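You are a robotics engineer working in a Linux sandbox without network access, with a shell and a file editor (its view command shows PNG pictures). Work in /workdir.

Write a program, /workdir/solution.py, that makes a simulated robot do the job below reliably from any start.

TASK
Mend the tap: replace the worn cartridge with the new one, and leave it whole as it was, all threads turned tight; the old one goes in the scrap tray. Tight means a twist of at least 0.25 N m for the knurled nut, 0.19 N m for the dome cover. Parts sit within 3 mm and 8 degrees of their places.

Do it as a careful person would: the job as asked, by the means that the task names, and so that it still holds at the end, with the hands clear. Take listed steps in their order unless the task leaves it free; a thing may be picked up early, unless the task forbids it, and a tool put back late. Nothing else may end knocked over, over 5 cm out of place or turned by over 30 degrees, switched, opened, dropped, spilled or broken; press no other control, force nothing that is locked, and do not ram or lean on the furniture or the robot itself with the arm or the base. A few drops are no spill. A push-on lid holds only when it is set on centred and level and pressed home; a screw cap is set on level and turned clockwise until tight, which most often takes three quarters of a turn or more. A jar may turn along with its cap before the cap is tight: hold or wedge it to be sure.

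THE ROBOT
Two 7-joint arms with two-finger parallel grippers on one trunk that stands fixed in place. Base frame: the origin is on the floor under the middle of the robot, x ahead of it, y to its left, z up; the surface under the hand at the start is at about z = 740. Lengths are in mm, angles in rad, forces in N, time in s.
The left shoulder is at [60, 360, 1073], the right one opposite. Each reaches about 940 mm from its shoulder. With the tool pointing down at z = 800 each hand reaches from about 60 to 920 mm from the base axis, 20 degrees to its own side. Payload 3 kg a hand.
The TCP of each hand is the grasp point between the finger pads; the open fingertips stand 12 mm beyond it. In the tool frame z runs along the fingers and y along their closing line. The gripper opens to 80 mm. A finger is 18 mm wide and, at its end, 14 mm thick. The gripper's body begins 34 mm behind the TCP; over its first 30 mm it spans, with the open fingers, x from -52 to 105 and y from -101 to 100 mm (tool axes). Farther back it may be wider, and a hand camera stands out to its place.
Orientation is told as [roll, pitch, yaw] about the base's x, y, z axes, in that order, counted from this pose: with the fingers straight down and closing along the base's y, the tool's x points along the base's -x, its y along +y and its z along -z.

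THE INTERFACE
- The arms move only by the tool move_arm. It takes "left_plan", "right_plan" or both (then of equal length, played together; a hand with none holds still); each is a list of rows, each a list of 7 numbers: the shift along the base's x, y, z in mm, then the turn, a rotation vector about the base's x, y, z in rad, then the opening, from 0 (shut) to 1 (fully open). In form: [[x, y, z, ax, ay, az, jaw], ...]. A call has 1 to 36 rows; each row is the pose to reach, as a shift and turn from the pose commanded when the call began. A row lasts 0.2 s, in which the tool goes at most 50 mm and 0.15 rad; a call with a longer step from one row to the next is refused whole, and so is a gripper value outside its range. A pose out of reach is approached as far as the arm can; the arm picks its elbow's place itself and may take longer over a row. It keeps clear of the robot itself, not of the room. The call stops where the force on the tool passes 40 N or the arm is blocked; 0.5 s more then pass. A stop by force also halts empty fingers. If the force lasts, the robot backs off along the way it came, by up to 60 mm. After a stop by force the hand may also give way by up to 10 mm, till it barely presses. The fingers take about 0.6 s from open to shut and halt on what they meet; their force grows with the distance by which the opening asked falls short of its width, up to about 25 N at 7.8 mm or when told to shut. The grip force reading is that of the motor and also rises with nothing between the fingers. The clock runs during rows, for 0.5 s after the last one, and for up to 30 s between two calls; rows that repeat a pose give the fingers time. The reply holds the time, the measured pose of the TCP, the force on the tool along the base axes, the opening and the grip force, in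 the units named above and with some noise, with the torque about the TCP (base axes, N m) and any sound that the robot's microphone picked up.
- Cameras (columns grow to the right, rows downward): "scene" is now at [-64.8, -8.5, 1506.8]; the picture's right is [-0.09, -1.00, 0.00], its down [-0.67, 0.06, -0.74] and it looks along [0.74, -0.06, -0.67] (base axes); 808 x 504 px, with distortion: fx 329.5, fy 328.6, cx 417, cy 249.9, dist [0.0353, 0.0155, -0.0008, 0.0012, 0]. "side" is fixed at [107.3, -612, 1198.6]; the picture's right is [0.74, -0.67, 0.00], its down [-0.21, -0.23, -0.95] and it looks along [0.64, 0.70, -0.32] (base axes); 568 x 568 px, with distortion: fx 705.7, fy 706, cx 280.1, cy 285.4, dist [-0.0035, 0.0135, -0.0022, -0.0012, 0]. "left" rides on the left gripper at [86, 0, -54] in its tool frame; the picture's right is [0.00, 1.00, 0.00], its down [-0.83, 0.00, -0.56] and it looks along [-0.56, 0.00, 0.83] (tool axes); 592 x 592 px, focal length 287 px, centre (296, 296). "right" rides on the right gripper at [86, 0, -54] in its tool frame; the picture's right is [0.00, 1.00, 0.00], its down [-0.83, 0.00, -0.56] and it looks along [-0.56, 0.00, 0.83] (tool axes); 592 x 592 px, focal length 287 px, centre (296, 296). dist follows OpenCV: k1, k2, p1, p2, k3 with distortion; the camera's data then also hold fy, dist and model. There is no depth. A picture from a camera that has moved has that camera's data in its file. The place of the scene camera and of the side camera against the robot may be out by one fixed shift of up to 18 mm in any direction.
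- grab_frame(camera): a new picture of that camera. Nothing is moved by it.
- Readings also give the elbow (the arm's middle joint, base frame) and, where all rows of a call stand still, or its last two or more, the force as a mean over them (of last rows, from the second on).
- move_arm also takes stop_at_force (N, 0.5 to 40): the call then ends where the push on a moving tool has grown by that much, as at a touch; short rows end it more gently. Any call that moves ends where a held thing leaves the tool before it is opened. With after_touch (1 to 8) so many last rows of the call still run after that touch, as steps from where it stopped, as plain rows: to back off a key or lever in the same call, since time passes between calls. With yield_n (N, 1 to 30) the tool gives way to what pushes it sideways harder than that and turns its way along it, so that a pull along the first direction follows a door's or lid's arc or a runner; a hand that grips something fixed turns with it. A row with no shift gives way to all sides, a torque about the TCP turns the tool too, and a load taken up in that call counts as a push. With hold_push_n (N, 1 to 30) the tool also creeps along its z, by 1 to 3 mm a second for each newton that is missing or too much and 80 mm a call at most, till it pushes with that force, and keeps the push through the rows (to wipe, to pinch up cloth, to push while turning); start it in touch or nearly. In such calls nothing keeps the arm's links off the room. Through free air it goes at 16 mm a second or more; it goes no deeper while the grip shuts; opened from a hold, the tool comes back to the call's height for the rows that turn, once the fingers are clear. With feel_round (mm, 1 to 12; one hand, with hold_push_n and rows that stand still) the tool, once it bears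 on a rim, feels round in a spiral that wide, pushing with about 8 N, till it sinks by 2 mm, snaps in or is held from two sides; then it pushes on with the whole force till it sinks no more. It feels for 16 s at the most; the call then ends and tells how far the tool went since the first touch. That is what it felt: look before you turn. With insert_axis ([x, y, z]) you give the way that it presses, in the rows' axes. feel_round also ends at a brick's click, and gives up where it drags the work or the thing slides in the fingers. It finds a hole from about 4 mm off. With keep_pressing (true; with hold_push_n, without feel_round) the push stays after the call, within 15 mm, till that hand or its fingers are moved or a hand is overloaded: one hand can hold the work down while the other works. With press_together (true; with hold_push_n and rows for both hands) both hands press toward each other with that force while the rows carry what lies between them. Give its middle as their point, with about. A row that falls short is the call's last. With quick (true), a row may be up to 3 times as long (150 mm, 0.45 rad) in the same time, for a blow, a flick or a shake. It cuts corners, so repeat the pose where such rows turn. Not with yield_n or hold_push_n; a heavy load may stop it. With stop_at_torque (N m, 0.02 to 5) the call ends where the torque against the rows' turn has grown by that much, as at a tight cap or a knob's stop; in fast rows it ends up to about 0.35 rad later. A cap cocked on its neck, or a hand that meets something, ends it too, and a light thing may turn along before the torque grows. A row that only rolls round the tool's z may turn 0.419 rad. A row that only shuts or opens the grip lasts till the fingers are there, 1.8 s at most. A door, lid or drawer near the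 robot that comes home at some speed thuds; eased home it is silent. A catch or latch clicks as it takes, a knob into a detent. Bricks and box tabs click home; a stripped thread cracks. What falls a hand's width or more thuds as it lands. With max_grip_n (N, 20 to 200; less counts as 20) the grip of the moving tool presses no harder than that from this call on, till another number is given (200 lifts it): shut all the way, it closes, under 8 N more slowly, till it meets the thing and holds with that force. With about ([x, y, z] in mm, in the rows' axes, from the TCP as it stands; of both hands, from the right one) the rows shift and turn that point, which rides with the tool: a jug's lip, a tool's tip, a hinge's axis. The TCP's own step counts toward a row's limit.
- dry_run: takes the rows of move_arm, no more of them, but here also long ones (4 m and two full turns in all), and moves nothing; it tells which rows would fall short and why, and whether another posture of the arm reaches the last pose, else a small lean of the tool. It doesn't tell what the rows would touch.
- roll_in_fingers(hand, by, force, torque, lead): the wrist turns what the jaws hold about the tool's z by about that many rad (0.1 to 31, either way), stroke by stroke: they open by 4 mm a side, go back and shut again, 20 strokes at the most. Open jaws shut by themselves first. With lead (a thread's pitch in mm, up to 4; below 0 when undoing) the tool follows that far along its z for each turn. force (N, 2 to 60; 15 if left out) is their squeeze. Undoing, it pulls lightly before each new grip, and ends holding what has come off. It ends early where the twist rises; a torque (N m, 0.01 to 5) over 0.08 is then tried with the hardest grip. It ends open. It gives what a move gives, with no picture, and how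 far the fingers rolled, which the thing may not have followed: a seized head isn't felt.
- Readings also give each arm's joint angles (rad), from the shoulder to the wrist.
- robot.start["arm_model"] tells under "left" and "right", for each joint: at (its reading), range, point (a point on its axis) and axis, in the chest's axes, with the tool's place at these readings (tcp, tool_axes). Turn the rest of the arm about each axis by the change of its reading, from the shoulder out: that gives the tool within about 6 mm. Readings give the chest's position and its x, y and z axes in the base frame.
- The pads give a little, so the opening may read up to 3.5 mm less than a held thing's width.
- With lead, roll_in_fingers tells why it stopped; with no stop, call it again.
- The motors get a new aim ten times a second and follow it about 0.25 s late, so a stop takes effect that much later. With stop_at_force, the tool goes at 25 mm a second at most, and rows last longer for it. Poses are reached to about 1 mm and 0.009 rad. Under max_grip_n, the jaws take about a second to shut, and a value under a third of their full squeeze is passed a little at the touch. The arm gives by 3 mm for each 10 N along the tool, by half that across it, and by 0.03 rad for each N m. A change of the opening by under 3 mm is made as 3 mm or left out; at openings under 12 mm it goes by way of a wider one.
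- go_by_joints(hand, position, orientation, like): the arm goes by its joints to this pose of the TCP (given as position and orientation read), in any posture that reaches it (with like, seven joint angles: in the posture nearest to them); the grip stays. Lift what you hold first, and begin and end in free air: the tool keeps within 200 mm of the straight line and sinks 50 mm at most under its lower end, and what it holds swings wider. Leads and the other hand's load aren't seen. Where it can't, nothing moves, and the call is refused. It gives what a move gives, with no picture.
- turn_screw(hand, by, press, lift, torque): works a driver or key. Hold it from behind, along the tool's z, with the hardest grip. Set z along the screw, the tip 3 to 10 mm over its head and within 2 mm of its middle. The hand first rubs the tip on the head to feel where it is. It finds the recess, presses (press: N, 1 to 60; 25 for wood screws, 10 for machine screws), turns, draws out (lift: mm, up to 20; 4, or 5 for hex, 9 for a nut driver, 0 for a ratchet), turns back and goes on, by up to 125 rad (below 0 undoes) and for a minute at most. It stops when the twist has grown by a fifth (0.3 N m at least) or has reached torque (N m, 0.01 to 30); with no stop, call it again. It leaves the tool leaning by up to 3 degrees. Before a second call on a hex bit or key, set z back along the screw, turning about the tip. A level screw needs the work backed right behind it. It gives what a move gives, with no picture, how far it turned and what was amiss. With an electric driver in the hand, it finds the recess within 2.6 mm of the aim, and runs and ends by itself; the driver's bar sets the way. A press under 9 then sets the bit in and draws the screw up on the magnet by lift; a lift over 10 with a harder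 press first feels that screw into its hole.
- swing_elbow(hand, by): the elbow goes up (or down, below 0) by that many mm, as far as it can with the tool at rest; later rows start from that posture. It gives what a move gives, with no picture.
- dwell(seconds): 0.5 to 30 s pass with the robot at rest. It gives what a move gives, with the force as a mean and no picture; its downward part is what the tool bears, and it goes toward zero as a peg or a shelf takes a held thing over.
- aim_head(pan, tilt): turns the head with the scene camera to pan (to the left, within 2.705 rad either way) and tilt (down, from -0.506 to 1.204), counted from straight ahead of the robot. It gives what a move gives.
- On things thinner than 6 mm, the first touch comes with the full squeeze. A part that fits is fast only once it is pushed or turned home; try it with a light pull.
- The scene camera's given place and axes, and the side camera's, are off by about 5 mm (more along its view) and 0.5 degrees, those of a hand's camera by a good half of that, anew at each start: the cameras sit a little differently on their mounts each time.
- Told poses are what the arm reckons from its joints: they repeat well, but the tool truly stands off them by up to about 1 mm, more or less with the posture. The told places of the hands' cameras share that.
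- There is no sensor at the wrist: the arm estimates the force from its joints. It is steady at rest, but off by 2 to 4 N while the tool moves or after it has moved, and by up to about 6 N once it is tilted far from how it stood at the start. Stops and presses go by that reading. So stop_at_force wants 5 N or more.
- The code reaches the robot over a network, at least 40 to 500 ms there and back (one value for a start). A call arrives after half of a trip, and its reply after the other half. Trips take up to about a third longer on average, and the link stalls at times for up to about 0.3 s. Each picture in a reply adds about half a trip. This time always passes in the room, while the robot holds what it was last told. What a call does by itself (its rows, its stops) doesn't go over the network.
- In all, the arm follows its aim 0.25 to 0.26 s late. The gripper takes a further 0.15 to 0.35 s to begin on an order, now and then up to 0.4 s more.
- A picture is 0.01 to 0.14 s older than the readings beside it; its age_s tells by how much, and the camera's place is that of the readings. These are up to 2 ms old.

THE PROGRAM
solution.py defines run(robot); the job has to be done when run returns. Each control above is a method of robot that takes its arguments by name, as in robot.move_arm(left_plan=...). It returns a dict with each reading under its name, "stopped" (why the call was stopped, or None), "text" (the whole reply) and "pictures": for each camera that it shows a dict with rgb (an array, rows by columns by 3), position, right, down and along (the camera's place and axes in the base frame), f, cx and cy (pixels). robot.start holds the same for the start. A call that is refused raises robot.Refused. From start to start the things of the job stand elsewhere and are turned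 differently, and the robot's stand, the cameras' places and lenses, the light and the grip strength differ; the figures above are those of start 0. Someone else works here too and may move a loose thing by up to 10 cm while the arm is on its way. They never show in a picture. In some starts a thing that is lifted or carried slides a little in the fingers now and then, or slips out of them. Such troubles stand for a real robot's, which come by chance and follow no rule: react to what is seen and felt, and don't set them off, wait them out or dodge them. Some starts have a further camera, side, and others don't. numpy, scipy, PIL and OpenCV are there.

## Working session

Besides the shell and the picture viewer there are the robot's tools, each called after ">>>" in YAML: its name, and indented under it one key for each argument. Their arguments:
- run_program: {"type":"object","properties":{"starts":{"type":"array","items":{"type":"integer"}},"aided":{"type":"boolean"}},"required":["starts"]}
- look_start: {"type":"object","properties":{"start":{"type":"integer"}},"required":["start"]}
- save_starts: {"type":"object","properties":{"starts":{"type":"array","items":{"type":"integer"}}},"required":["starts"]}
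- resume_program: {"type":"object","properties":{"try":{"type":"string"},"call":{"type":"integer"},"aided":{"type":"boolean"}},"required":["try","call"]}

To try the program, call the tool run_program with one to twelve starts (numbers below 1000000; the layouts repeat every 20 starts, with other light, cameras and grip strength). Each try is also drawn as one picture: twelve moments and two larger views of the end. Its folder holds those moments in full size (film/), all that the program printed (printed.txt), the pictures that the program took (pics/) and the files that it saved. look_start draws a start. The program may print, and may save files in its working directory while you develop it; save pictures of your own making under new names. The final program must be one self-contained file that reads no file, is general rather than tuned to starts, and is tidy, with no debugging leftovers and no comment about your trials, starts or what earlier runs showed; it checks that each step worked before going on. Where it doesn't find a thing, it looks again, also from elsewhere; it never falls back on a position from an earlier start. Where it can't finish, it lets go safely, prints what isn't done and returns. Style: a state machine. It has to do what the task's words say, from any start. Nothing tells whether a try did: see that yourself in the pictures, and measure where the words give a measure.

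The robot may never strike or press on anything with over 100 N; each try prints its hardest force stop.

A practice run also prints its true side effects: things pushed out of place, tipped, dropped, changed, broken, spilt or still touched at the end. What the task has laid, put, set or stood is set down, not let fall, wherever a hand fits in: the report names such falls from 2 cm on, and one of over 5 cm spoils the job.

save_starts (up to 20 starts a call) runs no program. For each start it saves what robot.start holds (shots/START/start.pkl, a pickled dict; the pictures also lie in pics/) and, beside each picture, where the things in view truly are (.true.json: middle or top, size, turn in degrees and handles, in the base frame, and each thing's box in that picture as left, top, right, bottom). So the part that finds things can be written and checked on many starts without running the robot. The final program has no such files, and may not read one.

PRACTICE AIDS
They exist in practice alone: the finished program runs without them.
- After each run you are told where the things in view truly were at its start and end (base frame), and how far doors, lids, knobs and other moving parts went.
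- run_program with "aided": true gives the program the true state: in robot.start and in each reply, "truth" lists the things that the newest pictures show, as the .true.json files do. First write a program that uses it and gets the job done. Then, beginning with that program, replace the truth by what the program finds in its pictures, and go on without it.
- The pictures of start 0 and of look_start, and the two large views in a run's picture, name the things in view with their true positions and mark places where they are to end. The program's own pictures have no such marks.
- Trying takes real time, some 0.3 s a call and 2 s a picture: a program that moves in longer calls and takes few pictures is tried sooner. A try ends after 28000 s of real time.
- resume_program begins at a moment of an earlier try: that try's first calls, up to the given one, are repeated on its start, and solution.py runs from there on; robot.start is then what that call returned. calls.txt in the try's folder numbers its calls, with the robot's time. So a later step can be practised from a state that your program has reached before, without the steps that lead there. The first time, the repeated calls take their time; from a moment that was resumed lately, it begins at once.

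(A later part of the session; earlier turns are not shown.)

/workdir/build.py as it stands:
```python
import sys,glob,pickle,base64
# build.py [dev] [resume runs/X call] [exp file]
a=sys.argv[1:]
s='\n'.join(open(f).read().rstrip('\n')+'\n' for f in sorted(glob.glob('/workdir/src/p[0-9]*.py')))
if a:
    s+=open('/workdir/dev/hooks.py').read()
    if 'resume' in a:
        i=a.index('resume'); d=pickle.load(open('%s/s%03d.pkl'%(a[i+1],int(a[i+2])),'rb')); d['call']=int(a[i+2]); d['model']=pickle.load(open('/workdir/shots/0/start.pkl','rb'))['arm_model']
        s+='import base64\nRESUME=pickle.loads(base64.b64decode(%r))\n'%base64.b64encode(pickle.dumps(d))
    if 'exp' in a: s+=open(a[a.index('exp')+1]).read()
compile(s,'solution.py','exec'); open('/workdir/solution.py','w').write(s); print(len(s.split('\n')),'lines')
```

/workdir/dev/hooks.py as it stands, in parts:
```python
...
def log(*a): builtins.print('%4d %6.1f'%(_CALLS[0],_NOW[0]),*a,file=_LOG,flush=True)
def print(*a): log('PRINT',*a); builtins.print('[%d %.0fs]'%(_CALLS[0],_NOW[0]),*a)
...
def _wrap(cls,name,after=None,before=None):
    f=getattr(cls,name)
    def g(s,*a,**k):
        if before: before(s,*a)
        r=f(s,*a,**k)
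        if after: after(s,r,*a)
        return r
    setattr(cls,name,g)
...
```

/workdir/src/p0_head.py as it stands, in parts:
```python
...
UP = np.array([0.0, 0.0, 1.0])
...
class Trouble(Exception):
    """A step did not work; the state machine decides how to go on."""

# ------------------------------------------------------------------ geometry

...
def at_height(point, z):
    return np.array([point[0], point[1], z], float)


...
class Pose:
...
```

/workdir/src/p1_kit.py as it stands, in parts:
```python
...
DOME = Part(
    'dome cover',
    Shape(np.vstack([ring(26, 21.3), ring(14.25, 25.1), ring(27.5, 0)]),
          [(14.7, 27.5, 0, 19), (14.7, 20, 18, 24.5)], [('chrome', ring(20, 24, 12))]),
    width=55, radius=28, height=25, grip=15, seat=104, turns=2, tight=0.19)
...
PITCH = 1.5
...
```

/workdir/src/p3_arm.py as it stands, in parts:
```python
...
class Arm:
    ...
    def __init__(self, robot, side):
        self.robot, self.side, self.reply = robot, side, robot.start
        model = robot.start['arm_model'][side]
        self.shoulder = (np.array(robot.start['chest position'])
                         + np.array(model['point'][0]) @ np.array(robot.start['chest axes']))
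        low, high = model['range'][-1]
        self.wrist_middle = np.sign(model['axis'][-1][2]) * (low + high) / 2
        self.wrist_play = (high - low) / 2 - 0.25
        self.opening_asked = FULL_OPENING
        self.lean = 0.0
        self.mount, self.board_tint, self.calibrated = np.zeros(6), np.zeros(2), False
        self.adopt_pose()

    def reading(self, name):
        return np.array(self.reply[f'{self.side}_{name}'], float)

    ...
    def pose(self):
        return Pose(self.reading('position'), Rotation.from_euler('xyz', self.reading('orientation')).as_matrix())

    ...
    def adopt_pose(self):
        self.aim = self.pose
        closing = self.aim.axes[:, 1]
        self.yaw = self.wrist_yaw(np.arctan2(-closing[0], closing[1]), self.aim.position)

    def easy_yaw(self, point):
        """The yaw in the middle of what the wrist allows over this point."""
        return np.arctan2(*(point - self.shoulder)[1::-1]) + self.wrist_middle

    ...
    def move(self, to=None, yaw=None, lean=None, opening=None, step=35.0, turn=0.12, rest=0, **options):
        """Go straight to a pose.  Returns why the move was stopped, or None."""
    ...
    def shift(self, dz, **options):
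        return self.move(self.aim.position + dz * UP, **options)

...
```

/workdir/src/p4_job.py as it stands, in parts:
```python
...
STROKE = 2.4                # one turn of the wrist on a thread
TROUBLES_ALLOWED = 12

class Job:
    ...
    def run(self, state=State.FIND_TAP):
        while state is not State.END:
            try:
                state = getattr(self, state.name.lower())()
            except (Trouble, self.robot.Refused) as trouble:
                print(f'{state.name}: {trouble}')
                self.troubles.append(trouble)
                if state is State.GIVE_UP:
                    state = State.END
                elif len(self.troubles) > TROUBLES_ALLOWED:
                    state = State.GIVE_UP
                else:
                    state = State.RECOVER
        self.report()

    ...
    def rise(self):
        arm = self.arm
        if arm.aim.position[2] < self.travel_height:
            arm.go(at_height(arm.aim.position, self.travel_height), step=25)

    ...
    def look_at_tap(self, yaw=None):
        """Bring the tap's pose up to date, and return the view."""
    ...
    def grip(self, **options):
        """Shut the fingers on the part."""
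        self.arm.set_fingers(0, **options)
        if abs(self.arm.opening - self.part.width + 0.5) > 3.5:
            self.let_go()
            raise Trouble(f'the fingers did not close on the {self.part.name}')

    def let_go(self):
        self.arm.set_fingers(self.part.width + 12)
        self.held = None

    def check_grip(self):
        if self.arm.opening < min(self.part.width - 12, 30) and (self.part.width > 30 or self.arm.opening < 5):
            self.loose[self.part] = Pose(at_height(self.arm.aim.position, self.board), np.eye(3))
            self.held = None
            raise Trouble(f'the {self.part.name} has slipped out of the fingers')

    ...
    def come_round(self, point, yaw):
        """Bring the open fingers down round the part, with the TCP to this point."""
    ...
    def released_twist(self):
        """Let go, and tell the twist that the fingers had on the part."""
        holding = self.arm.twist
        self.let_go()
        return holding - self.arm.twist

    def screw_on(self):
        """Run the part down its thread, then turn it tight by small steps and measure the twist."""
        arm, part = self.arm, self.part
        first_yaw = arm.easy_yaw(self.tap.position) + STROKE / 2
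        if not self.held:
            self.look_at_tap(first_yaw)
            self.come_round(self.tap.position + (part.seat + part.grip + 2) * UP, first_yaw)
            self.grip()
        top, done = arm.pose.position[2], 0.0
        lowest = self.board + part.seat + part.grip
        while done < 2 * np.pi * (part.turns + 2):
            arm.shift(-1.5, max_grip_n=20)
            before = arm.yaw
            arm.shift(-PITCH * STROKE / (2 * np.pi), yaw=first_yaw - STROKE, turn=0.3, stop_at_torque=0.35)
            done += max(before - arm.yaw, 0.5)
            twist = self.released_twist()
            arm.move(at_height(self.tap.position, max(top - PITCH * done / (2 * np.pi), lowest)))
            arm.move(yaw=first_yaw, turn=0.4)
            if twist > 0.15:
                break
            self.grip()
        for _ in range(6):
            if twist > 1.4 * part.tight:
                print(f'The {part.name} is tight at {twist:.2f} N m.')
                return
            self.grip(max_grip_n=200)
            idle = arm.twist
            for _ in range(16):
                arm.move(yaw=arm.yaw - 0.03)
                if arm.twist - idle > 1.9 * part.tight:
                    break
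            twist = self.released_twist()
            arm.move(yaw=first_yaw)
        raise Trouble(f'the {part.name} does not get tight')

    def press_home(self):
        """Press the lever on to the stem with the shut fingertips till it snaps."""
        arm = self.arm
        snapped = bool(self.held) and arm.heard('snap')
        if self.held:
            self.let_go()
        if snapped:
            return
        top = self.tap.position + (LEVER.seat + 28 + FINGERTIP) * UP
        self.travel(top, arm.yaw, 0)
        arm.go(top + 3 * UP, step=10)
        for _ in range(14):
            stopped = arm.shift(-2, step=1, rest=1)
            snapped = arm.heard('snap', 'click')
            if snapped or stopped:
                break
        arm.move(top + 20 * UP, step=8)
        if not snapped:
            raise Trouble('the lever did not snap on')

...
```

```bash
cd /workdir && awk '$1>=306 && $1<=332' runs/015_start7/log.txt | cut -c1-230; grep -E "TAP" runs/015_start7/log.txt | cut -c1-150
```

```text
 306  483.2    move l 2 [0. 0. 0.] -0.00  -> [642.0, 196.3, 871.6] [0.0, -0.002, 0.14] F [1.3, 0.5, 1.5] Mz 0.03 op 47.8 19.0 
 307  484.2    move l 1 [ 0.   0.  -1.5] 0.00 {'max_grip_n': 20} -> [642.0, 196.3, 871.6] [0.0, -0.002, 0.14] F [0.8, 0.3, 4.0] Mz -0.06 op 47.8 18.6 
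 308  486.5    move l 8 [ 0.   0.  -0.6] -2.40 {'stop_at_torque': 0.35} -> [640.9, 195.5, 871.0] [0.0, -0.003, -2.258] F [-3.5, 0.3, 7.7] Mz 0.05 op 47.8 18.9 
 309  488.5    move l 2 [0. 0. 0.] 0.00  -> [640.8, 195.4, 871.0] [0.0, -0.003, -2.258] F [0.5, 1.2, 2.3] Mz 0.03 op 61.0 0.0 
 309  488.5 TWIST 0.02
 310  489.4    move l 1 [0.  0.  1.6] 0.00  -> [641.7, 196.7, 871.2] [0.0, -0.003, -2.258] F [0.1, 0.5, 1.1] Mz 0.07 op 61.0 0.1 
 311  491.3    move l 6 [0. 0. 0.] 2.40  -> [642.2, 196.2, 871.0] [0.002, -0.003, 0.148] F [1.6, -0.9, 1.3] Mz -0.09 op 61.0 0.1 
 312  493.4    move l 2 [0. 0. 0.] -0.00  -> [641.9, 196.4, 870.9] [0.002, -0.002, 0.143] F [1.1, -0.4, 0.8] Mz 0.05 op 47.5 19.7 
 313  494.4    move l 1 [ 0.   0.  -1.5] 0.00 {'max_grip_n': 20} -> [641.9, 196.4, 870.9] [0.002, -0.002, 0.143] F [0.5, -0.3, 3.2] Mz -0.01 op 47.5 19.3 
 314  496.9    move l 8 [ 0.   0.  -0.6] -2.40 {'stop_at_torque': 0.35} -> [641.7, 196.8, 869.8] [0.0, -0.002, -2.171] F [1.0, 0.7, 2.0] Mz -0.18 op 48.2 18.5 ['stopped in row 8 (left hand): the torque grew by the amount asked; th
 315  498.1    move l 2 [0. 0. 0.] 0.00  -> [641.8, 196.9, 869.8] [0.0, -0.002, -2.171] F [1.2, 1.0, 2.0] Mz -0.05 op 60.2 0.1 
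 315  498.1 TWIST -0.13
 316  499.0    move l 1 [ 0.1 -1.3  2.1] 0.00  -> [641.7, 195.5, 872.0] [0.0, -0.002, -2.171] F [0.2, 1.7, 1.3] Mz -0.12 op 60.2 0.0 
 317  501.1    move l 6 [0. 0. 0.] 2.31  -> [642.1, 195.6, 872.5] [0.0, -0.002, 0.147] F [0.1, 0.5, 1.6] Mz -0.04 op 60.2 0.0 
 318  502.8    move l 2 [0. 0. 0.] -0.00  -> [642.2, 196.4, 872.6] [0.0, 0.0, 0.147] F [0.3, 2.4, 1.9] Mz -0.07 op 48.0 19.9 
 319  503.8    move l 1 [ 0.   0.  -1.5] 0.00 {'max_grip_n': 20} -> [642.2, 196.4, 872.5] [0.0, -0.002, 0.147] F [-0.7, 2.8, 3.7] Mz -0.04 op 48.0 19.0 
 320  507.4    move l 8 [ 0.   0.  -0.6] -2.40 {'stop_at_torque': 0.35} -> [641.9, 196.2, 870.4] [0.0, 0.002, -2.252] F [-0.1, 1.1, 0.6] Mz 0.29 op 48.3 20.5 
 321  508.9    move l 2 [0. 0. 0.] 0.00  -> [641.9, 195.9, 870.4] [0.0, 0.002, -2.262] F [0.8, 0.7, 1.4] Mz -0.04 op 60.3 0.2 
 321  508.9 TWIST 0.33
 322  509.9    move l 1 [0.  0.  2.1] 0.00  -> [642.0, 196.0, 872.4] [0.0, 0.002, -2.262] F [0.1, 1.8, 1.0] Mz -0.1 op 60.3 0.1 
 323  512.0    move l 6 [0. 0. 0.] 2.40  -> [642.0, 195.4, 871.9] [-0.002, 0.0, 0.145] F [1.2, 1.2, 1.9] Mz -0.11 op 60.3 0.0 
 324  514.0    move l 2 [0. 0. 0.] -0.00 {'max_grip_n': 200} -> [642.2, 196.1, 872.2] [0.0, -0.002, 0.145] F [1.3, 1.6, 1.8] Mz -0.04 op 47.7 39.0 
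 325  514.9    move l 1 [0. 0. 0.] -0.03  -> [642.3, 196.1, 872.2] [0.0, 0.0, 0.131] F [2.1, 1.5, 2.1] Mz 0.46 op 47.7 38.7 
 326  516.3    move l 2 [0. 0. 0.] 0.00  -> [642.3, 196.1, 872.2] [0.0, 0.0, 0.112] F [1.9, 1.6, 2.2] Mz -0.17 op 60.6 0.0 
 326  516.3 TWIST 0.63
 327  517.2    move l 1 [0. 0. 0.] 0.03  -> [642.4, 196.2, 872.2] [0.0, 0.0, 0.143] F [2.4, 0.7, 1.9] Mz -0.03 op 60.6 0.0 
 327  517.2 PRINT The knurled nut is tight at 0.63 N m.
 328  518.8    move l 4 [ 0.   0.  80.5] 0.00  -> [641.9, 196.4, 952.6] [0.0, 0.0, 0.143] F [0.2, 0.0, 2.0] Mz 0.07 op 60.6 0.0 
 330  521.0    move l 2 [69.3  9.7  0. ] 0.00  -> [711.2, 205.0, 953.2] [0.0, 0.0, 0.143] F [0.7, -0.2, 0.8] Mz -0.18 op 60.6 0.0 
 331  521.0    picture left
 331  521.0 TAP [642.4 196.2 752.4] yaw -179.8 tilt 0.0 ERR [1.4 0.2 0.4] 0.2 truetilt 0 [0.77, 0.67]
 331  521.0 STATE CHOOSE knurled nut left
 331  521.0 STATE PICK_UP dome cover left
   0    0.0 STATE FIND_TAP None left
  46   67.7 TAP [640.8 195.3 752.4] yaw -180.0 tilt 0.0 ERR [0.8 0.3 0.4] 0.0 truetilt 0 [0.82, 0.92]
  72  106.2 TAP [641.2 195.6 752.4] yaw -179.9 tilt 0.0 ERR [1.2 0.6 0.4] 0.1 truetilt 0 [0.78, 0.75]
 127  194.8 TAP [641.5 195.4 752.4] yaw -179.9 tilt 0.0 ERR [1.5 0.4 0.4] 0.1 truetilt 0 [0.77, 0.58]
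 191  306.8 TAP [641.9 195.4 752.4] yaw -179.8 tilt 0.0 ERR [0.9 0.4 0.4] 0.2 truetilt 0 [0.77, 0.92]
 229  358.4 TAP [641.6 195.6 752.4] yaw -179.8 tilt 0.0 ERR [0.6 0.6 0.4] 0.2 truetilt 0 [0.86, 0.83]
 246  383.7 TAP [641.7 195.5 752.4] yaw -179.8 tilt 0.0 ERR [0.7 0.5 0.4] 0.2 truetilt 0 [0.88, 0.91]
 262  405.8 TAP [641.8 195.5 752.4] yaw -179.8 tilt 0.0 ERR [0.8 0.5 0.4] 0.2 truetilt 0 [0.83, 0.92]
 331  521.0 TAP [642.4 196.2 752.4] yaw -179.8 tilt 0.0 ERR [1.4 0.2 0.4] 0.2 truetilt 0 [0.77, 0.67]
 389  581.0 TAP [642.6 196.2 752.4] yaw -179.8 tilt 0.0 ERR [1.6 0.2 0.4] 0.2 truetilt 0 [0.77, 0.67]
 600  859.5 TAP [644.4 196.1 752.4] yaw 175.0 tilt 0.0 ERR [ 0.6 -0.3  0.4] -0.0 truetilt 0 [0.8, 0.75]
 616  882.5 TAP [644.4 196.5 752.4] yaw 175.1 tilt 0.0 ERR [0.6 0.1 0.4] 0.1 truetilt 0 [0.89, 0.92]
 639  912.4 TAP [644.2 196.3 752.4] yaw 175.1 tilt 0.0 ERR [ 0.5 -0.1  0.4] 0.1 truetilt 0 [0.8, 0.97]
```

```bash
cd /workdir && awk '$1>=1 && $1<=165' runs/015_start7/log.txt | cut -c1-200
```

```text
   1    0.0    picture left
   2    4.7    move r 12 [-170.8 -371.6  -66.3] 0.00  -> [399.2, -485.7, 1091.7] [0.002, -0.002, 0.002] F [0.4, 0.8, 0.6] Mz 0.0 op 80.0 0.0 
   3    6.8    move l 7 [  92.5 -208.   -25. ] 0.00  -> [641.5, 191.9, 1061.7] [0.002, 0.002, 0.0] F [0.3, 1.1, 1.0] Mz -0.08 op 80.0 0.1 
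   4    6.8    picture left
   4    6.8 STATE MEASURE None left
   6   11.1    move l 9 [-1.3  1.3  0. ] -1.06  -> [640.7, 193.9, 1061.8] [-0.002, 0.0, -1.066] F [0.2, 0.3, 0.3] Mz -0.03 op 80.0 0.0 
   7   11.1    picture left
   8   11.1    picture left
   9   16.4    move l 15 [ 28.6  28.1 -80. ] 1.80  -> [669.0, 221.9, 982.0] [0.0, 0.005, 0.733] F [0.5, 0.5, 2.7] Mz 0.16 op 80.0 0.0 
  10   16.4    picture left
  11   19.5    move l 10 [  6.1 -44.8   0. ] -1.20  -> [674.9, 177.1, 982.4] [0.004, 0.002, -0.468] F [0.8, 1.8, 0.1] Mz 0.04 op 80.0 0.1 
  12   19.5    picture left
  13   22.6    move l 10 [-39.5 -21.9   0. ] -1.20  -> [635.5, 155.7, 981.9] [0.0, 0.0, -1.665] F [0.5, 2.7, 2.0] Mz 0.03 op 80.0 0.0 
  14   22.6    picture left
  15   25.7    move l 10 [-34.7  28.9   0. ] -1.20  -> [600.5, 183.7, 981.4] [0.002, -0.004, -2.864] F [0.3, -0.8, 1.2] Mz 0.08 op 80.0 0.1 
  16   25.7    picture left
  16   25.7 CAL left [1.6 1.  1.2] [3.4 0.1 1.2] board 752.0 [640.9 195.4 756. ] yaw -180.0 tilt 0.0 ERR [0.9 0.4 4. ] 0.0 truetilt 0 [0.7, 0.65, 0.64, 0.71, 0.81]
  18   29.3    move l 6 [-99.1 165.8  -6. ] 0.00  -> [501.7, 349.7, 976.3] [0.002, -0.003, -2.861] F [0.6, -0.1, 1.5] Mz 0.07 op 80.0 0.1 
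  19   29.3    picture left
  19   29.3 SPOT [520.8 355.3 756. ]
  21   34.6    move l 16 [ 19.2   5.5 -20. ] 1.86  -> [520.5, 354.7, 956.0] [-0.002, 0.003, -1.002] F [0.7, -0.1, 0.9] Mz 0.05 op 0.0 30.4 
  22   36.5    move l 5 [   0.    0. -174.] 0.00  -> [520.4, 354.7, 781.8] [-0.001, 0.004, -1.004] F [1.6, 0.3, 2.0] Mz 0.03 op 0.0 30.0 
  23   40.2    move l 18 [  0.   0. -26.] 0.00 {'stop_at_force': 6} -> [521.6, 355.4, 764.4] [-0.002, 0.003, -1.002] F [0.8, -0.2, 3.3] Mz 0.08 op 0.0 30.3 ['stopped in row 15 (left hand): the force o
  24   41.3    move l 2 [ 0.   0.  -2.5] 0.00  -> [521.3, 355.4, 764.4] [0.002, 0.0, -1.003] F [-1.8, 0.2, 12.1] Mz 0.09 op 0.0 30.6 
  25   42.2    move l 1 [0.  0.  2.5] 0.00  -> [521.2, 355.3, 764.4] [0.0, 0.002, -1.002] F [0.6, 0.0, 3.8] Mz 0.09 op 0.0 30.5 
  26   43.7    move l 1 [ 0.  0. 30.] 0.00  -> [520.8, 355.1, 794.4] [0.003, 0.0, -1.002] F [0.0, 1.7, 1.3] Mz -0.03 op 80.0 0.0 
  26   43.7 CAL left [ 1.6 -1.   4.1] [ 3.4 -0.1  1.4] board 752.4 [640.8 195.4 752.4] yaw -180.0 tilt 0.0 ERR [0.8 0.4 0.4] 0.0 truetilt 0 stale [0.7, 0.65, 0.64, 0.7, 0.82]
  26   43.7 STATE FIND_KIT None left
  28   46.2    move l 7 [  0.   0. 158.] 0.00  -> [520.7, 355.1, 951.6] [0.003, 0.0, -1.002] F [-0.9, 0.0, 0.2] Mz -0.04 op 80.0 0.0 
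  29   48.5    move l 8 [  49.3 -270.    40. ] 0.00  -> [570.2, 85.8, 992.3] [0.003, 0.002, -0.998] F [-0.5, 1.3, 1.8] Mz -0.1 op 80.0 0.0 
  30   48.5    picture left
  32   51.1    move l 5 [ -20.6 -150.9  -40. ] -0.00  -> [550.1, -65.2, 951.8] [0.003, 0.002, -0.998] F [1.4, 1.8, 1.3] Mz -0.18 op 80.0 0.1 
  33   51.1    picture left
  33   51.1 LOCATE new cartridge [503.7   6.4 752.4] yaw -45.2 tilt 0.0 ERR [0.7 0.3 0.4] -0.2 truetilt 0
  35   53.6    move l 5 [ 31.4 134.   30. ] 0.00  -> [580.6, 67.8, 982.2] [0.002, -0.004, -1.002] F [1.5, -0.4, 1.8] Mz -0.1 op 80.0 0.0 
  36   53.6    picture left
  38   56.7    move l 7 [  47.5 -218.2    0. ] -0.00  -> [627.8, -150.3, 982.8] [0.002, 0.002, -1.0] F [-0.5, 0.5, 1.7] Mz 0.16 op 80.0 0.1 
  39   57.6    move l 1 [ 1.3  0.6 -0.4] -0.00  -> [629.3, -149.5, 981.6] [0.004, 0.0, -1.0] F [-1.1, -0.2, 1.9] Mz 0.1 op 80.0 0.1 
  40   57.6    picture left
  40   57.6 TRAY [ 621.2 -135.3  752.4] yaw 87.9 tilt 0.0 ERR [ 1.2 -0.3  0.4] -92.1 truetilt 0
  40   57.6 STATE CHOOSE None left
  40   57.6 STATE TAKE_OFF lever left
  42   62.6    move l 16 [-137.5  508.2  -10. ] 0.00  -> [492.4, 358.6, 972.2] [-0.002, -0.01, -1.002] F [-0.1, -0.5, 1.9] Mz -0.09 op 80.0 0.1 
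  43   62.6    picture left
  43   62.6 SPOT [480.8 375.4 752.4]
  45   67.7    move l 18 [  79.3 -163.1  -20. ] -2.14  -> [571.6, 195.7, 952.0] [0.002, -0.003, 3.137] F [0.6, 2.8, 1.4] Mz 0.03 op 80.0 0.1 
  46   67.7    picture left
  46   67.7 TAP [640.8 195.3 752.4] yaw -180.0 tilt 0.0 ERR [0.8 0.3 0.4] 0.0 truetilt 0 [0.82, 0.92]
  47   69.4    move l 2 [69.9 -0.   0. ] 0.00  -> [641.1, 196.1, 951.8] [0.004, -0.007, 3.14] F [-1.9, -0.4, 2.1] Mz -0.04 op 60.0 0.1 
  48   70.3    move l 1 [  0.   0. -15.] 0.00  -> [641.1, 195.6, 937.5] [0.003, -0.005, 3.14] F [0.3, 1.2, 1.6] Mz 0.07 op 60.0 0.0 
  49   73.0    move l 10 [  0.   0. -37.] 0.00 {'stop_at_force': 10} -> [641.6, 195.5, 899.7] [0.003, -0.005, 3.14] F [0.8, -0.4, 2.6] Mz 0.02 op 60.0 0.2 
  50   75.1    move l 2 [0. 0. 0.] 0.00 {'max_grip_n': 200} -> [641.6, 195.1, 899.9] [0.001, -0.003, 3.14] F [1.1, -3.2, 2.7] Mz -0.05 op 43.4 39.0 
  51   76.3    move l 2 [0.  0.  2.5] 0.00  -> [641.6, 195.1, 899.9] [0.001, -0.003, 3.14] F [2.8, -3.7, -1.6] Mz -0.06 op 43.4 38.7 
  52   77.4    move l 2 [0.  0.  2.5] 0.00  -> [641.4, 195.1, 900.0] [0.001, -0.005, 3.14] F [4.6, -4.7, -7.7] Mz -0.04 op 43.4 38.4 
  53   78.6    move l 2 [0.  0.  2.5] 0.00  -> [641.7, 195.8, 907.1] [0.001, -0.005, 3.14] F [0.3, -1.4, -0.4] Mz -0.21 op 43.4 38.8 ['heard: pop']
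  54   80.1    move l 4 [ 0.   0.  15.5] 0.00 {'stop_at_force': 12} -> [641.4, 196.4, 922.4] [0.0, -0.005, 3.14] F [0.5, 0.9, -1.0] Mz -0.11 op 43.4 38.6 
  55   80.1    picture left
  55   80.1 HELD lever True [ 0.7 -0.2 -0. ] tilt 0.8 | [640.8 196.7 907.4] yaw 179.8 tilt 0.5 ERR [0.5 0.7 1.4] -0.2 truetilt 1
  55   80.1 STATE PUT_DOWN lever left
  57   81.9    move l 2 [ 0.  0. 29.] 0.00  -> [641.5, 196.4, 952.0] [0.0, -0.005, 3.14] F [0.8, 0.8, 0.1] Mz -0.05 op 43.4 38.9 
  58   87.4    move l 23 [-159.9  180.     0. ] 2.74  -> [480.9, 375.9, 952.0] [-0.002, -0.009, -0.403] F [1.2, 0.4, 1.6] Mz -0.02 op 43.4 38.8 
  59   89.3    move l 6 [   0.    0. -145.] -0.00  -> [480.9, 376.2, 806.4] [-0.002, -0.009, -0.403] F [0.1, -0.2, 1.5] Mz -0.03 op 43.4 39.5 
  60   89.3    picture left
  60   89.3 HELD lever False [ 2.9  0.7 -0.5] tilt 4.2 | [483.  376.1 790.9] yaw -22.1 tilt 3.7 ERR [0.4 0.4 6.9] -0.1 truetilt 4
  61   91.1    move l 3 [ -1.9   0.  -32.5] 0.00  -> [479.8, 375.7, 774.2] [-0.002, -0.009, -0.403] F [0.8, 0.3, 1.9] Mz 0.22 op 43.4 39.2 
  62   93.5    move l 13 [  0.   0. -15.] 0.00 {'stop_at_force': 6} -> [479.4, 375.8, 768.8] [-0.002, -0.009, -0.403] F [-0.3, 1.2, 1.7] Mz 0.0 op 43.4 38.8 ['stopped in row 8 (left hand): the force o
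  63   94.7    move l 2 [ 0.   0.  -2.5] -0.00  -> [479.5, 375.7, 768.9] [0.003, -0.002, -0.403] F [-1.8, 1.0, 7.4] Mz 0.05 op 43.4 39.0 
  64   95.6    move l 1 [0.  0.  2.5] 0.00  -> [479.6, 375.7, 769.0] [0.002, 0.003, -0.403] F [0.0, 1.2, 2.3] Mz 0.06 op 43.4 38.7 
  65   97.0    move l 2 [0. 0. 0.] 0.00  -> [479.6, 375.7, 768.9] [0.002, 0.003, -0.403] F [-0.1, 1.2, 1.7] Mz 0.07 op 56.3 0.0 
  66   99.3    move l 8 [  0.    0.  183.6] 0.00  -> [479.0, 375.1, 951.9] [0.002, 0.003, -0.405] F [0.6, -0.1, 0.2] Mz 0.13 op 56.3 0.1 
  66   99.3 STATE CHOOSE lever left
  66   99.3 STATE TAKE_OFF dome cover left
  68  101.7    move l 6 [179.6  -8.3  20. ] 0.00  -> [659.5, 368.4, 971.9] [0.002, 0.005, -0.403] F [-0.6, 0.1, 2.1] Mz -0.14 op 56.3 0.0 
  69  101.7 TRUTH MOVED mixer lever [519.0, 361.0, 805.0] 68.0 -> [516.0, 361.0, 769.0] 67.0 0
  69  101.7    picture left
  69  101.7 SPOT [640.6 375.3 752.4]
  71  106.2    move l 16 [ -62.9 -226.1  -20. ] -1.86  -> [596.0, 140.9, 951.9] [0.002, 0.005, -2.262] F [0.5, 1.3, 0.8] Mz 0.04 op 56.3 0.1 
  72  106.2    picture left
  72  106.2 TAP [641.2 195.6 752.4] yaw -179.9 tilt 0.0 ERR [1.2 0.6 0.4] 0.1 truetilt 0 [0.78, 0.75]
  73  108.2    move l 3 [45.1 54.2  0. ] 0.00  -> [641.4, 195.6, 952.2] [0.002, 0.003, -2.26] F [0.6, 0.7, 1.7] Mz 0.05 op 71.4 0.0 
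  74  109.3    move l 2 [  0.   0. -53.] 0.00  -> [640.8, 195.0, 899.0] [0.002, 0.005, -2.26] F [0.1, 0.2, 2.7] Mz 0.04 op 71.4 0.0 
  75  111.4    move l 7 [  0.   0. -28.] 0.00 {'stop_at_force': 10} -> [641.4, 195.6, 871.2] [0.003, 0.005, -2.259] F [0.2, 0.6, 3.0] Mz 0.21 op 71.4 0.0 
  76  113.6    move l 2 [0. 0. 0.] 0.00 {'max_grip_n': 200} -> [640.9, 196.0, 871.1] [0.002, 0.005, -2.259] F [0.5, 0.5, 2.9] Mz 0.09 op 54.1 38.7 
  77  116.7    move l 12 [0.  0.  0.6] 2.40  -> [639.2, 195.0, 871.5] [0.0, 0.005, 0.143] F [-6.7, 1.0, 2.8] Mz 0.21 op 53.4 37.5 
  78  117.7    move l 1 [0. 0. 0.] 0.00  -> [639.2, 195.0, 871.5] [0.0, 0.005, 0.143] F [-6.6, 1.0, 3.0] Mz 0.19 op 53.4 36.6 
  79  119.4    move l 2 [0. 0. 0.] 0.00  -> [639.2, 195.0, 871.5] [0.0, 0.005, 0.147] F [0.3, 0.5, 1.5] Mz 0.21 op 67.5 0.1 
  80  121.3    move l 6 [0. 0. 0.] -2.40  -> [641.0, 195.6, 870.9] [0.005, 0.005, -2.268] F [-1.7, 1.2, 1.2] Mz 0.05 op 67.5 0.1 
  81  123.6    move l 2 [0. 0. 0.] 0.00 {'max_grip_n': 200} -> [640.8, 195.9, 871.2] [0.005, 0.005, -2.262] F [-1.6, 0.8, 1.1] Mz 0.05 op 53.8 39.1 
  82  124.5    move l 1 [0. 0. 3.] 0.00  -> [640.8, 195.9, 871.2] [0.005, 0.005, -2.262] F [-0.1, -0.1, -6.6] Mz 0.07 op 53.8 39.1 
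  83  126.4    move l 6 [0.  0.  0.6] 2.40 {'stop_at_torque': 0.5} -> [640.0, 195.3, 872.4] [0.0, 0.005, 0.145] F [-2.3, 0.3, -7.5] Mz -0.03 op 53.4 38.5 
  84  127.4    move l 1 [ 0.  0. -3.] 0.00  -> [640.0, 195.3, 872.4] [0.0, 0.005, 0.146] F [-4.4, 1.0, 0.6] Mz -0.05 op 53.4 38.3 
  85  129.8    move l 2 [0. 0. 0.] 0.00  -> [640.1, 195.3, 872.5] [-0.002, 0.003, 0.15] F [0.7, 0.2, 1.4] Mz -0.11 op 67.5 0.0 
  86  131.9    move l 6 [0. 0. 0.] -2.40  -> [640.8, 196.6, 872.0] [0.004, 0.007, -2.259] F [0.3, 0.5, 0.8] Mz -0.17 op 67.5 0.1 
  87  133.9    move l 2 [0. 0. 0.] 0.00 {'max_grip_n': 200} -> [640.8, 196.1, 872.1] [0.004, 0.007, -2.255] F [0.4, 0.6, 1.1] Mz -0.09 op 53.9 39.6 
  88  134.9    move l 1 [0. 0. 3.] 0.00  -> [640.8, 196.1, 872.1] [0.004, 0.007, -2.255] F [2.5, -0.3, -6.4] Mz -0.1 op 53.9 38.8 
  89  136.8    move l 6 [0.  0.  0.6] 2.40 {'stop_at_torque': 0.5} -> [640.1, 195.2, 872.8] [-0.002, 0.005, 0.145] F [-2.5, -1.0, -7.1] Mz 0.0 op 53.8 38.5 
  90  137.7    move l 1 [ 0.  0. -3.] 0.00  -> [640.2, 195.2, 872.8] [-0.004, 0.007, 0.147] F [-4.8, 1.8, 1.1] Mz 0.02 op 53.6 38.0 
  91  140.1    move l 2 [0. 0. 0.] 0.00  -> [640.4, 195.2, 873.0] [-0.004, 0.005, 0.155] F [0.3, 0.3, 1.3] Mz 0.05 op 66.6 0.1 
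  92  142.1    move l 6 [0. 0. 0.] -2.40  -> [640.7, 195.7, 872.5] [0.003, 0.007, -2.267] F [-0.6, 0.0, 1.7] Mz 0.04 op 66.6 0.0 
  93  143.9    move l 2 [0. 0. 0.] 0.00 {'max_grip_n': 200} -> [640.9, 195.8, 872.7] [0.003, 0.007, -2.26] F [-0.8, 0.5, 1.2] Mz 0.03 op 54.1 38.9 
  94  144.8    move l 1 [0. 0. 3.] 0.00  -> [640.9, 195.8, 872.7] [0.003, 0.007, -2.26] F [0.5, -0.3, -6.5] Mz 0.05 op 54.1 38.5 
  95  147.0    move l 6 [0.  0.  0.6] 2.40 {'stop_at_torque': 0.5} -> [639.7, 195.2, 873.1] [0.003, 0.005, 0.147] F [-4.1, 0.0, -5.4] Mz -0.1 op 54.1 38.7 
  96  147.9    move l 1 [ 0.  0. -3.] 0.00  -> [639.7, 195.2, 873.1] [0.003, 0.005, 0.148] F [-6.4, 2.1, 1.9] Mz -0.06 op 54.1 38.4 
  97  150.3    move l 2 [0. 0. 0.] 0.00  -> [639.8, 195.2, 873.1] [0.004, 0.004, 0.155] F [1.4, 0.5, 1.3] Mz -0.13 op 67.0 0.0 
  98  152.3    move l 6 [0. 0. 0.] -2.40  -> [641.8, 195.6, 873.7] [0.002, 0.005, -2.264] F [0.3, 0.0, 2.3] Mz 0.23 op 67.0 0.0 
  99  154.4    move l 2 [0. 0. 0.] 0.00 {'max_grip_n': 200} -> [641.2, 196.1, 873.2] [0.0, 0.005, -2.257] F [0.1, 3.6, 2.8] Mz 0.03 op 54.2 38.3 
 100  155.3    move l 1 [0. 0. 3.] 0.00  -> [641.2, 196.1, 873.2] [0.0, 0.005, -2.257] F [2.4, 3.0, -3.8] Mz 0.05 op 54.2 38.8 
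 101  157.3    move l 6 [0.  0.  0.6] 2.40 {'stop_at_torque': 0.5} -> [639.5, 195.1, 874.1] [0.002, 0.011, 0.142] F [-3.9, 1.4, -3.0] Mz -0.06 op 54.2 39.1 
 102  158.2    move l 1 [ 0.  0. -3.] 0.00  -> [639.5, 195.1, 874.0] [0.002, 0.011, 0.142] F [-5.9, -0.2, 2.8] Mz -0.04 op 54.2 39.2 
 103  159.9    move l 2 [0. 0. 0.] 0.00  -> [639.5, 195.1, 874.0] [0.002, 0.009, 0.142] F [0.2, -0.8, 1.4] Mz -0.03 op 67.2 0.0 
 104  161.9    move l 6 [0. 0. 0.] -2.40  -> [641.8, 195.7, 874.1] [0.002, 0.0, -2.271] F [-0.3, 1.4, 1.7] Mz -0.07 op 67.2 0.0 
 105  163.9    move l 2 [0. 0. 0.] 0.00 {'max_grip_n': 200} -> [641.4, 195.9, 873.8] [0.0, 0.004, -2.258] F [1.0, 0.3, 2.9] Mz 0.13 op 54.2 39.5 
 106  164.8    move l 1 [0. 0. 3.] 0.00  -> [641.4, 195.9, 873.9] [0.0, 0.004, -2.258] F [2.5, -0.5, -4.9] Mz 0.13 op 54.2 38.7 
 107  167.6    move l 6 [0.  0.  0.6] 2.40 {'stop_at_torque': 0.5} -> [640.1, 194.9, 878.1] [-0.002, 0.004, 0.145] F [-4.3, 1.4, -0.2] Mz -0.17 op 54.2 39.2 
 108  168.9    move l 3 [0. 0. 6.] 0.00 {'stop_at_force': 8} -> [640.1, 194.8, 883.4] [-0.002, 0.003, 0.143] F [-4.2, -0.4, -2.9] Mz -0.06 op 54.2 39.1 
 109  171.3    move l 8 [ 0.   0.  39.6] 0.00 {'stop_at_force': 12} -> [641.3, 195.8, 922.9] [-0.002, 0.005, 0.138] F [-0.7, -0.4, 0.7] Mz 0.12 op 54.2 39.6 
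 110  171.3    picture left
 110  171.3 HELD dome cover True [1.6 0.3 1. ] tilt 0.5 | [642.9 196.3 908.9] yaw -179.9 tilt 0.2 ERR [0.9 0.3 0.9] -97.9 truetilt 0
 110  171.3 STATE PUT_DOWN dome cover left
 112  173.1    move l 2 [ 0.  0. 29.] 0.00  -> [641.4, 196.0, 952.4] [0.0, 0.004, 0.138] F [0.5, 0.7, -1.3] Mz -0.06 op 54.2 39.2 
 113  175.0    move l 6 [ -0.6 179.8   0. ] -0.54  -> [640.9, 374.8, 952.6] [0.003, 0.003, -0.391] F [0.1, -0.2, 1.2] Mz -0.04 op 54.2 38.7 
 114  176.9    move l 6 [   0.    0. -146.] 0.00  -> [640.2, 375.6, 806.5] [0.005, 0.004, -0.398] F [1.0, 1.0, 1.0] Mz -0.04 op 54.2 39.6 
 115  176.9    picture left
 115  176.9 HELD dome cover True [1.5 0.6 0.4] tilt 0.3 | [641.9 375.6 791.9] yaw 149.4 tilt 0.3 ERR [0.9 0.6 0.9] -98.6 truetilt 0
 116  178.7    move l 3 [ -1.7   0.1 -32.4] 0.00  -> [639.1, 375.1, 774.3] [0.005, 0.004, -0.398] F [-0.5, 0.7, 1.4] Mz -0.03 op 54.2 39.1 
 117  180.9    move l 13 [  0.   0. -15.] 0.00 {'stop_at_force': 6} -> [639.3, 375.2, 766.8] [0.003, 0.005, -0.398] F [-0.4, -0.2, 3.0] Mz 0.04 op 54.2 38.8 ['stopped in row 8 (left hand): the force o
 118  182.1    move l 2 [ 0.   0.  -2.5] -0.00  -> [639.5, 375.1, 766.8] [-0.002, 0.003, -0.398] F [-1.9, -0.1, 6.9] Mz 0.11 op 54.2 39.1 
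 119  183.1    move l 1 [0.  0.  2.5] 0.00  -> [639.5, 375.2, 766.8] [-0.003, 0.002, -0.398] F [-0.8, 0.2, 3.1] Mz 0.08 op 54.2 38.9 
 120  184.6    move l 2 [0. 0. 0.] 0.00  -> [639.5, 375.2, 766.8] [-0.003, 0.002, -0.398] F [-0.7, 0.2, 2.6] Mz 0.09 op 67.2 0.0 
 121  187.1    move l 8 [  0.    0.  185.6] 0.00  -> [638.5, 375.7, 953.1] [-0.002, -0.002, -0.398] F [0.1, 2.2, 1.6] Mz 0.09 op 67.2 0.0 
 121  187.1 STATE CHOOSE dome cover left
 121  187.1 STATE TAKE_OFF knurled nut left
 123  190.3    move l 11 [ -19.4 -367.4   20. ] -0.00  -> [619.1, 8.2, 972.0] [0.0, 0.0, -0.398] F [0.3, 1.1, 1.8] Mz 0.05 op 67.2 0.0 
 124  190.3 TRUTH MOVED dome cover [641.0, 375.0, 804.0] -22.0 -> [640.0, 375.0, 764.0] -22.0 0
 124  190.3    picture left
 124  190.3 SPOT [601.5  15.5 752.4]
 126  194.8    move l 16 [-23.3 133.8 -20. ] -1.86  -> [596.7, 141.4, 953.0] [0.002, 0.003, -2.26] F [0.3, 0.2, 1.6] Mz -0.02 op 67.2 0.0 
 127  194.8    picture left
 127  194.8 TAP [641.5 195.4 752.4] yaw -179.9 tilt 0.0 ERR [1.5 0.4 0.4] 0.1 truetilt 0 [0.77, 0.58]
 128  196.5    move l 3 [44.9 53.8  0. ] 0.00  -> [641.0, 195.4, 952.3] [0.0, -0.002, -2.258] F [0.6, 0.3, 1.6] Mz -0.01 op 64.2 0.1 
 129  197.7    move l 2 [  0.   0. -62.] 0.00  -> [640.9, 195.4, 890.7] [0.0, 0.0, -2.258] F [0.5, 0.1, 1.8] Mz 0.06 op 64.2 0.2 
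 130  199.4    move l 5 [  0.    0.  -18.5] 0.00 {'stop_at_force': 10} -> [641.1, 195.6, 872.3] [0.0, 0.0, -2.258] F [0.3, -0.4, 2.0] Mz 0.03 op 64.2 0.1 
 131  201.5    move l 2 [0. 0. 0.] 0.00 {'max_grip_n': 200} -> [641.0, 195.9, 872.4] [0.0, 0.0, -2.257] F [1.2, -0.5, 1.8] Mz 0.01 op 47.8 39.2 
 132  204.6    move l 12 [0.  0.  0.6] 2.40  -> [640.1, 195.1, 872.9] [-0.002, 0.0, 0.147] F [-3.1, -1.3, 3.5] Mz 0.11 op 47.8 39.2 
 133  205.5    move l 1 [0. 0. 0.] 0.00  -> [640.2, 195.1, 872.9] [-0.002, 0.0, 0.147] F [-3.4, -1.9, 3.6] Mz 0.11 op 47.8 38.8 
 134  206.9    move l 2 [0. 0. 0.] 0.00  -> [641.4, 195.9, 872.4] [-0.002, 0.0, 0.14] F [0.5, 0.7, 2.2] Mz 0.27 op 61.0 0.1 
 135  208.8    move l 6 [0. 0. 0.] -2.40  -> [640.9, 195.6, 872.4] [0.0, 0.003, -2.264] F [0.5, 1.2, 1.4] Mz 0.12 op 61.0 0.0 
 136  210.8    move l 2 [0. 0. 0.] 0.00 {'max_grip_n': 200} -> [641.1, 195.7, 872.3] [0.0, 0.004, -2.26] F [1.9, 0.3, 0.9] Mz 0.08 op 47.7 38.4 
 137  211.8    move l 1 [0. 0. 3.] 0.00  -> [641.1, 195.7, 872.3] [0.0, 0.004, -2.26] F [3.1, -0.2, -7.7] Mz 0.08 op 47.7 39.2 
 138  213.7    move l 6 [0.  0.  0.6] 2.40 {'stop_at_torque': 0.5} -> [640.1, 195.2, 873.0] [0.0, 0.002, 0.148] F [-3.3, 1.3, -5.8] Mz -0.11 op 47.7 39.3 
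 139  214.6    move l 1 [ 0.  0. -3.] 0.00  -> [640.1, 195.2, 873.0] [0.0, 0.004, 0.147] F [-5.3, -0.3, 1.9] Mz -0.11 op 47.7 39.1 
 140  217.0    move l 2 [0. 0. 0.] 0.00  -> [640.1, 195.2, 873.1] [0.0, 0.002, 0.156] F [0.9, 1.5, 1.4] Mz -0.06 op 60.6 0.0 
 141  219.0    move l 6 [0. 0. 0.] -2.40  -> [641.2, 195.2, 873.4] [-0.002, 0.001, -2.265] F [0.8, 0.7, 1.1] Mz 0.24 op 60.6 0.0 
 142  221.0    move l 2 [0. 0. 0.] 0.00 {'max_grip_n': 200} -> [641.2, 196.0, 873.1] [-0.002, 0.002, -2.26] F [1.7, 0.3, 1.0] Mz 0.23 op 47.5 38.9 
 143  222.0    move l 1 [0. 0. 3.] 0.00  -> [641.2, 196.0, 873.2] [-0.002, 0.0, -2.26] F [0.9, 0.8, -5.2] Mz 0.19 op 47.5 38.7 
 144  225.1    move l 6 [0.  0.  0.6] 2.40 {'stop_at_torque': 0.5} -> [639.8, 195.2, 873.9] [-0.002, 0.0, 0.143] F [-1.9, -1.0, -6.6] Mz -0.16 op 47.5 38.9 
 145  226.1    move l 1 [ 0.  0. -3.] 0.00  -> [639.8, 195.2, 873.9] [-0.004, 0.002, 0.145] F [-3.6, -0.5, 1.4] Mz -0.12 op 47.5 38.3 
 146  228.4    move l 2 [0. 0. 0.] 0.00  -> [639.9, 195.2, 874.0] [-0.001, 0.0, 0.152] F [1.7, 0.7, 1.3] Mz -0.1 op 60.5 0.0 
 147  230.4    move l 6 [0. 0. 0.] -2.40  -> [641.5, 195.6, 874.3] [0.0, 0.005, -2.267] F [1.4, -0.2, 1.8] Mz 0.07 op 60.5 0.0 
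 148  232.4    move l 2 [0. 0. 0.] 0.00 {'max_grip_n': 200} -> [641.3, 195.7, 874.1] [-0.002, 0.004, -2.26] F [1.6, -1.3, 2.3] Mz 0.1 op 47.5 39.2 
 149  233.3    move l 1 [0. 0. 3.] 0.00  -> [641.3, 195.7, 874.1] [-0.002, 0.004, -2.26] F [2.5, -1.7, -3.7] Mz 0.08 op 47.5 38.9 
 150  235.7    move l 6 [0.  0.  0.6] 2.40 {'stop_at_torque': 0.5} -> [639.6, 195.0, 874.7] [-0.004, 0.002, 0.143] F [-2.3, -1.3, -7.9] Mz -0.09 op 47.5 39.0 
 151  236.6    move l 1 [ 0.  0. -3.] 0.00  -> [639.6, 195.0, 874.6] [-0.003, 0.001, 0.146] F [-4.4, -1.2, 0.2] Mz -0.11 op 47.5 38.8 
 152  239.0    move l 2 [0. 0. 0.] 0.00  -> [639.7, 195.0, 874.8] [-0.003, 0.0, 0.148] F [0.4, 0.4, 1.2] Mz -0.01 op 60.5 0.1 
 153  240.9    move l 6 [0. 0. 0.] -2.40  -> [640.9, 196.2, 874.7] [-0.002, 0.004, -2.262] F [1.3, 0.3, 1.7] Mz 0.14 op 60.5 0.0 
 154  243.0    move l 2 [0. 0. 0.] 0.00 {'max_grip_n': 200} -> [641.1, 195.6, 874.5] [-0.002, 0.004, -2.261] F [0.5, 0.9, 1.9] Mz -0.09 op 47.4 38.9 
 155  244.0    move l 1 [0. 0. 3.] 0.00  -> [641.1, 195.6, 874.5] [-0.002, 0.004, -2.261] F [2.3, 0.0, -5.4] Mz -0.1 op 47.4 38.9 
 156  245.9    move l 6 [0.  0.  0.6] 2.40 {'stop_at_torque': 0.5} -> [640.5, 195.4, 875.4] [-0.003, 0.003, 0.143] F [-3.5, 0.7, -7.3] Mz 0.05 op 47.2 38.5 
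 157  246.8    move l 1 [ 0.  0. -3.] 0.00  -> [640.6, 195.3, 875.4] [-0.003, 0.003, 0.143] F [-6.1, 1.4, 1.0] Mz 0.04 op 47.2 38.5 
 158  249.2    move l 2 [0. 0. 0.] 0.00  -> [640.6, 195.4, 875.5] [-0.005, 0.002, 0.148] F [-0.3, 1.0, 0.5] Mz -0.05 op 60.2 0.0 
 159  251.2    move l 6 [0. 0. 0.] -2.40  -> [641.5, 196.0, 874.9] [0.002, 0.002, -2.271] F [-0.1, 0.1, 1.4] Mz -0.12 op 60.2 0.1 
 160  253.2    move l 2 [0. 0. 0.] 0.00 {'max_grip_n': 200} -> [641.2, 196.0, 874.9] [0.001, 0.0, -2.263] F [0.0, 0.6, 1.2] Mz 0.02 op 47.8 39.1 
 161  254.2    move l 1 [0. 0. 3.] 0.00  -> [641.2, 196.0, 874.9] [0.001, 0.0, -2.263] F [1.7, -0.4, -5.9] Mz 0.01 op 47.8 38.7 
 162  256.1    move l 6 [0.  0.  0.6] 2.40 {'stop_at_torque': 0.5} -> [640.1, 195.1, 875.6] [0.002, 0.0, 0.145] F [-2.9, 0.4, -7.6] Mz 0.04 op 47.8 38.9 
 163  257.1    move l 1 [ 0.  0. -3.] 0.00  -> [640.1, 195.1, 875.6] [0.0, 0.0, 0.145] F [-4.5, -1.0, 0.8] Mz 0.05 op 47.8 38.2 
 164  259.4    move l 2 [0. 0. 0.] 0.00  -> [640.2, 195.1, 875.7] [0.0, 0.0, 0.148] F [0.5, 0.6, 1.7] Mz -0.07 op 60.8 0.1 
 165  261.4    move l 6 [0. 0. 0.] -2.40  -> [641.0, 195.9, 875.6] [0.0, 0.003, -2.265] F [-0.3, 0.0, 0.3] Mz -0.04 op 60.8 0.0 
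```

```bash
cd /workdir && python - <<'EOF'
import re
p='src/p4_job.py'; s=open(p).read()
a=s.index('    def screw_on(self):'); b=s.index('    def press_home(self):')
s=s[:a]+'''    def screw_on(self):
        """Run the part down its thread, then turn it tight."""
        arm, part = self.arm, self.part
        first_yaw = arm.easy_yaw(self.tap.position) + STROKE / 2
        lowest = self.tap.position + (part.seat + part.grip) * UP
        if not self.held:
            self.look_at_tap(first_yaw)
            self.come_round(lowest + 2 * UP, first_yaw)
            self.grip()
        left, snug = arm.pose.position[2] - lowest[2], False
        for _ in range(3 * part.turns + 10):
            if snug:
                twist = self.tighten()
                if twist > TWIST_MARGIN * part.tight:
                    print(f'The {part.name} is tight at {twist:.2f} N m.')
                    return
                snug = twist > 0.12
            else:
                snug = self.run_down()
                left -= PITCH * (first_yaw - arm.yaw) / (2 * np.pi)
            arm.move(at_height(self.tap.position, lowest[2] + max(left, 0.5)), first_yaw, turn=0.4)
            self.grip(max_grip_n=200 if snug else 20)
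        self.let_go()
        raise Trouble(f'the {part.name} does not get tight')

    def run_down(self):
        """One stroke to the right with a light grip; True if the thread seems to be at its end."""
        arm = self.arm
        arm.shift(-1.5, max_grip_n=20)
        stopped = arm.shift(-PITCH * STROKE / (2 * np.pi), yaw=arm.yaw - STROKE, turn=0.3, stop_at_torque=0.35)
        return self.released_twist() > 0.15 or bool(stopped)

    def tighten(self):
        """Turn on by small steps, pressing down so that the tap stays put.  Returns the twist."""
        arm = self.arm
        arm.shift(-3.0)
        idle = arm.twist
        for _ in range(4):
            arm.move(yaw=arm.yaw - 0.02)
            if arm.twist - idle > 2 * self.part.tight:
                break
        return self.released_twist()

'''+s[b:]
s=s.replace("TROUBLES_ALLOWED = 12","TWIST_MARGIN = 1.4          # a measured twist has to be so many times what is asked for\nTROUBLES_ALLOWED = 12")
s=s.replace('''                self.troubles.append(trouble)
''','''                self.troubles.append(trouble)
                if isinstance(trouble, Slip) and self.held:
                    self.loose[self.part] = Pose(at_height(self.foot, self.board), np.eye(3))
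                    self.held = None
''')
s=s.replace('''            self.loose[self.part] = Pose(at_height(self.arm.aim.position, self.board), np.eye(3))
            self.held = None
            raise Trouble(f'the {self.part.name} has slipped out of the fingers')''','''            raise Slip(f'the {self.part.name} is no longer in the fingers')''')
open(p,'w').write(s)
p='src/p0_head.py'; s=open(p).read()
s=s.replace('''# ------------------------------------------------------------------ geometry''','''class Slip(Trouble):
    """What the fingers held has left them."""


# ------------------------------------------------------------------ geometry''')
open(p,'w').write(s)
p='src/p3_arm.py'; s=open(p).read()
s=s.replace('''                self.adopt_pose()
                return self.reply['stopped']''','''                self.adopt_pose()
                if 'left the tool' in self.reply['stopped']:
                    raise Slip(f'a part has slipped out of the {self.side} hand')
                return self.reply['stopped']''')
open(p,'w').write(s)
EOF
cat > dev/x1.py <<'EOF'
def _exp(job,first):
    def peek(tag):
        r=job.robot.grab_frame(camera='left'); log('PEEK',tag,[(t['name'][-8:],t.get('centre'),t.get('yaw')) for t in r['truth'] if t['name'] in('old mixer tap','dome cover')], job.arm.reply['stopped'])
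    _wrap(Job,'run_down',lambda s,r:peek('run'))
    _wrap(Job,'tighten',lambda s,r:peek('tight'))
    job.screw_on()
    arm=job.arm
    for push in (0,0,3,3):
        arm.move(at_height(job.tap.position,job.board+DOME.seat+DOME.grip+.5),arm.yaw+.1); job.grip(max_grip_n=200); arm.shift(-push)
        for i in range(4): arm.move(yaw=arm.yaw-.02)
        job.released_twist(); peek('push %d'%push)
    job.rise()
EXPERIMENT=_exp
EOF
python build.py dev resume runs/015_start7 397 exp dev/x1.py
```

```text
1533 lines
```

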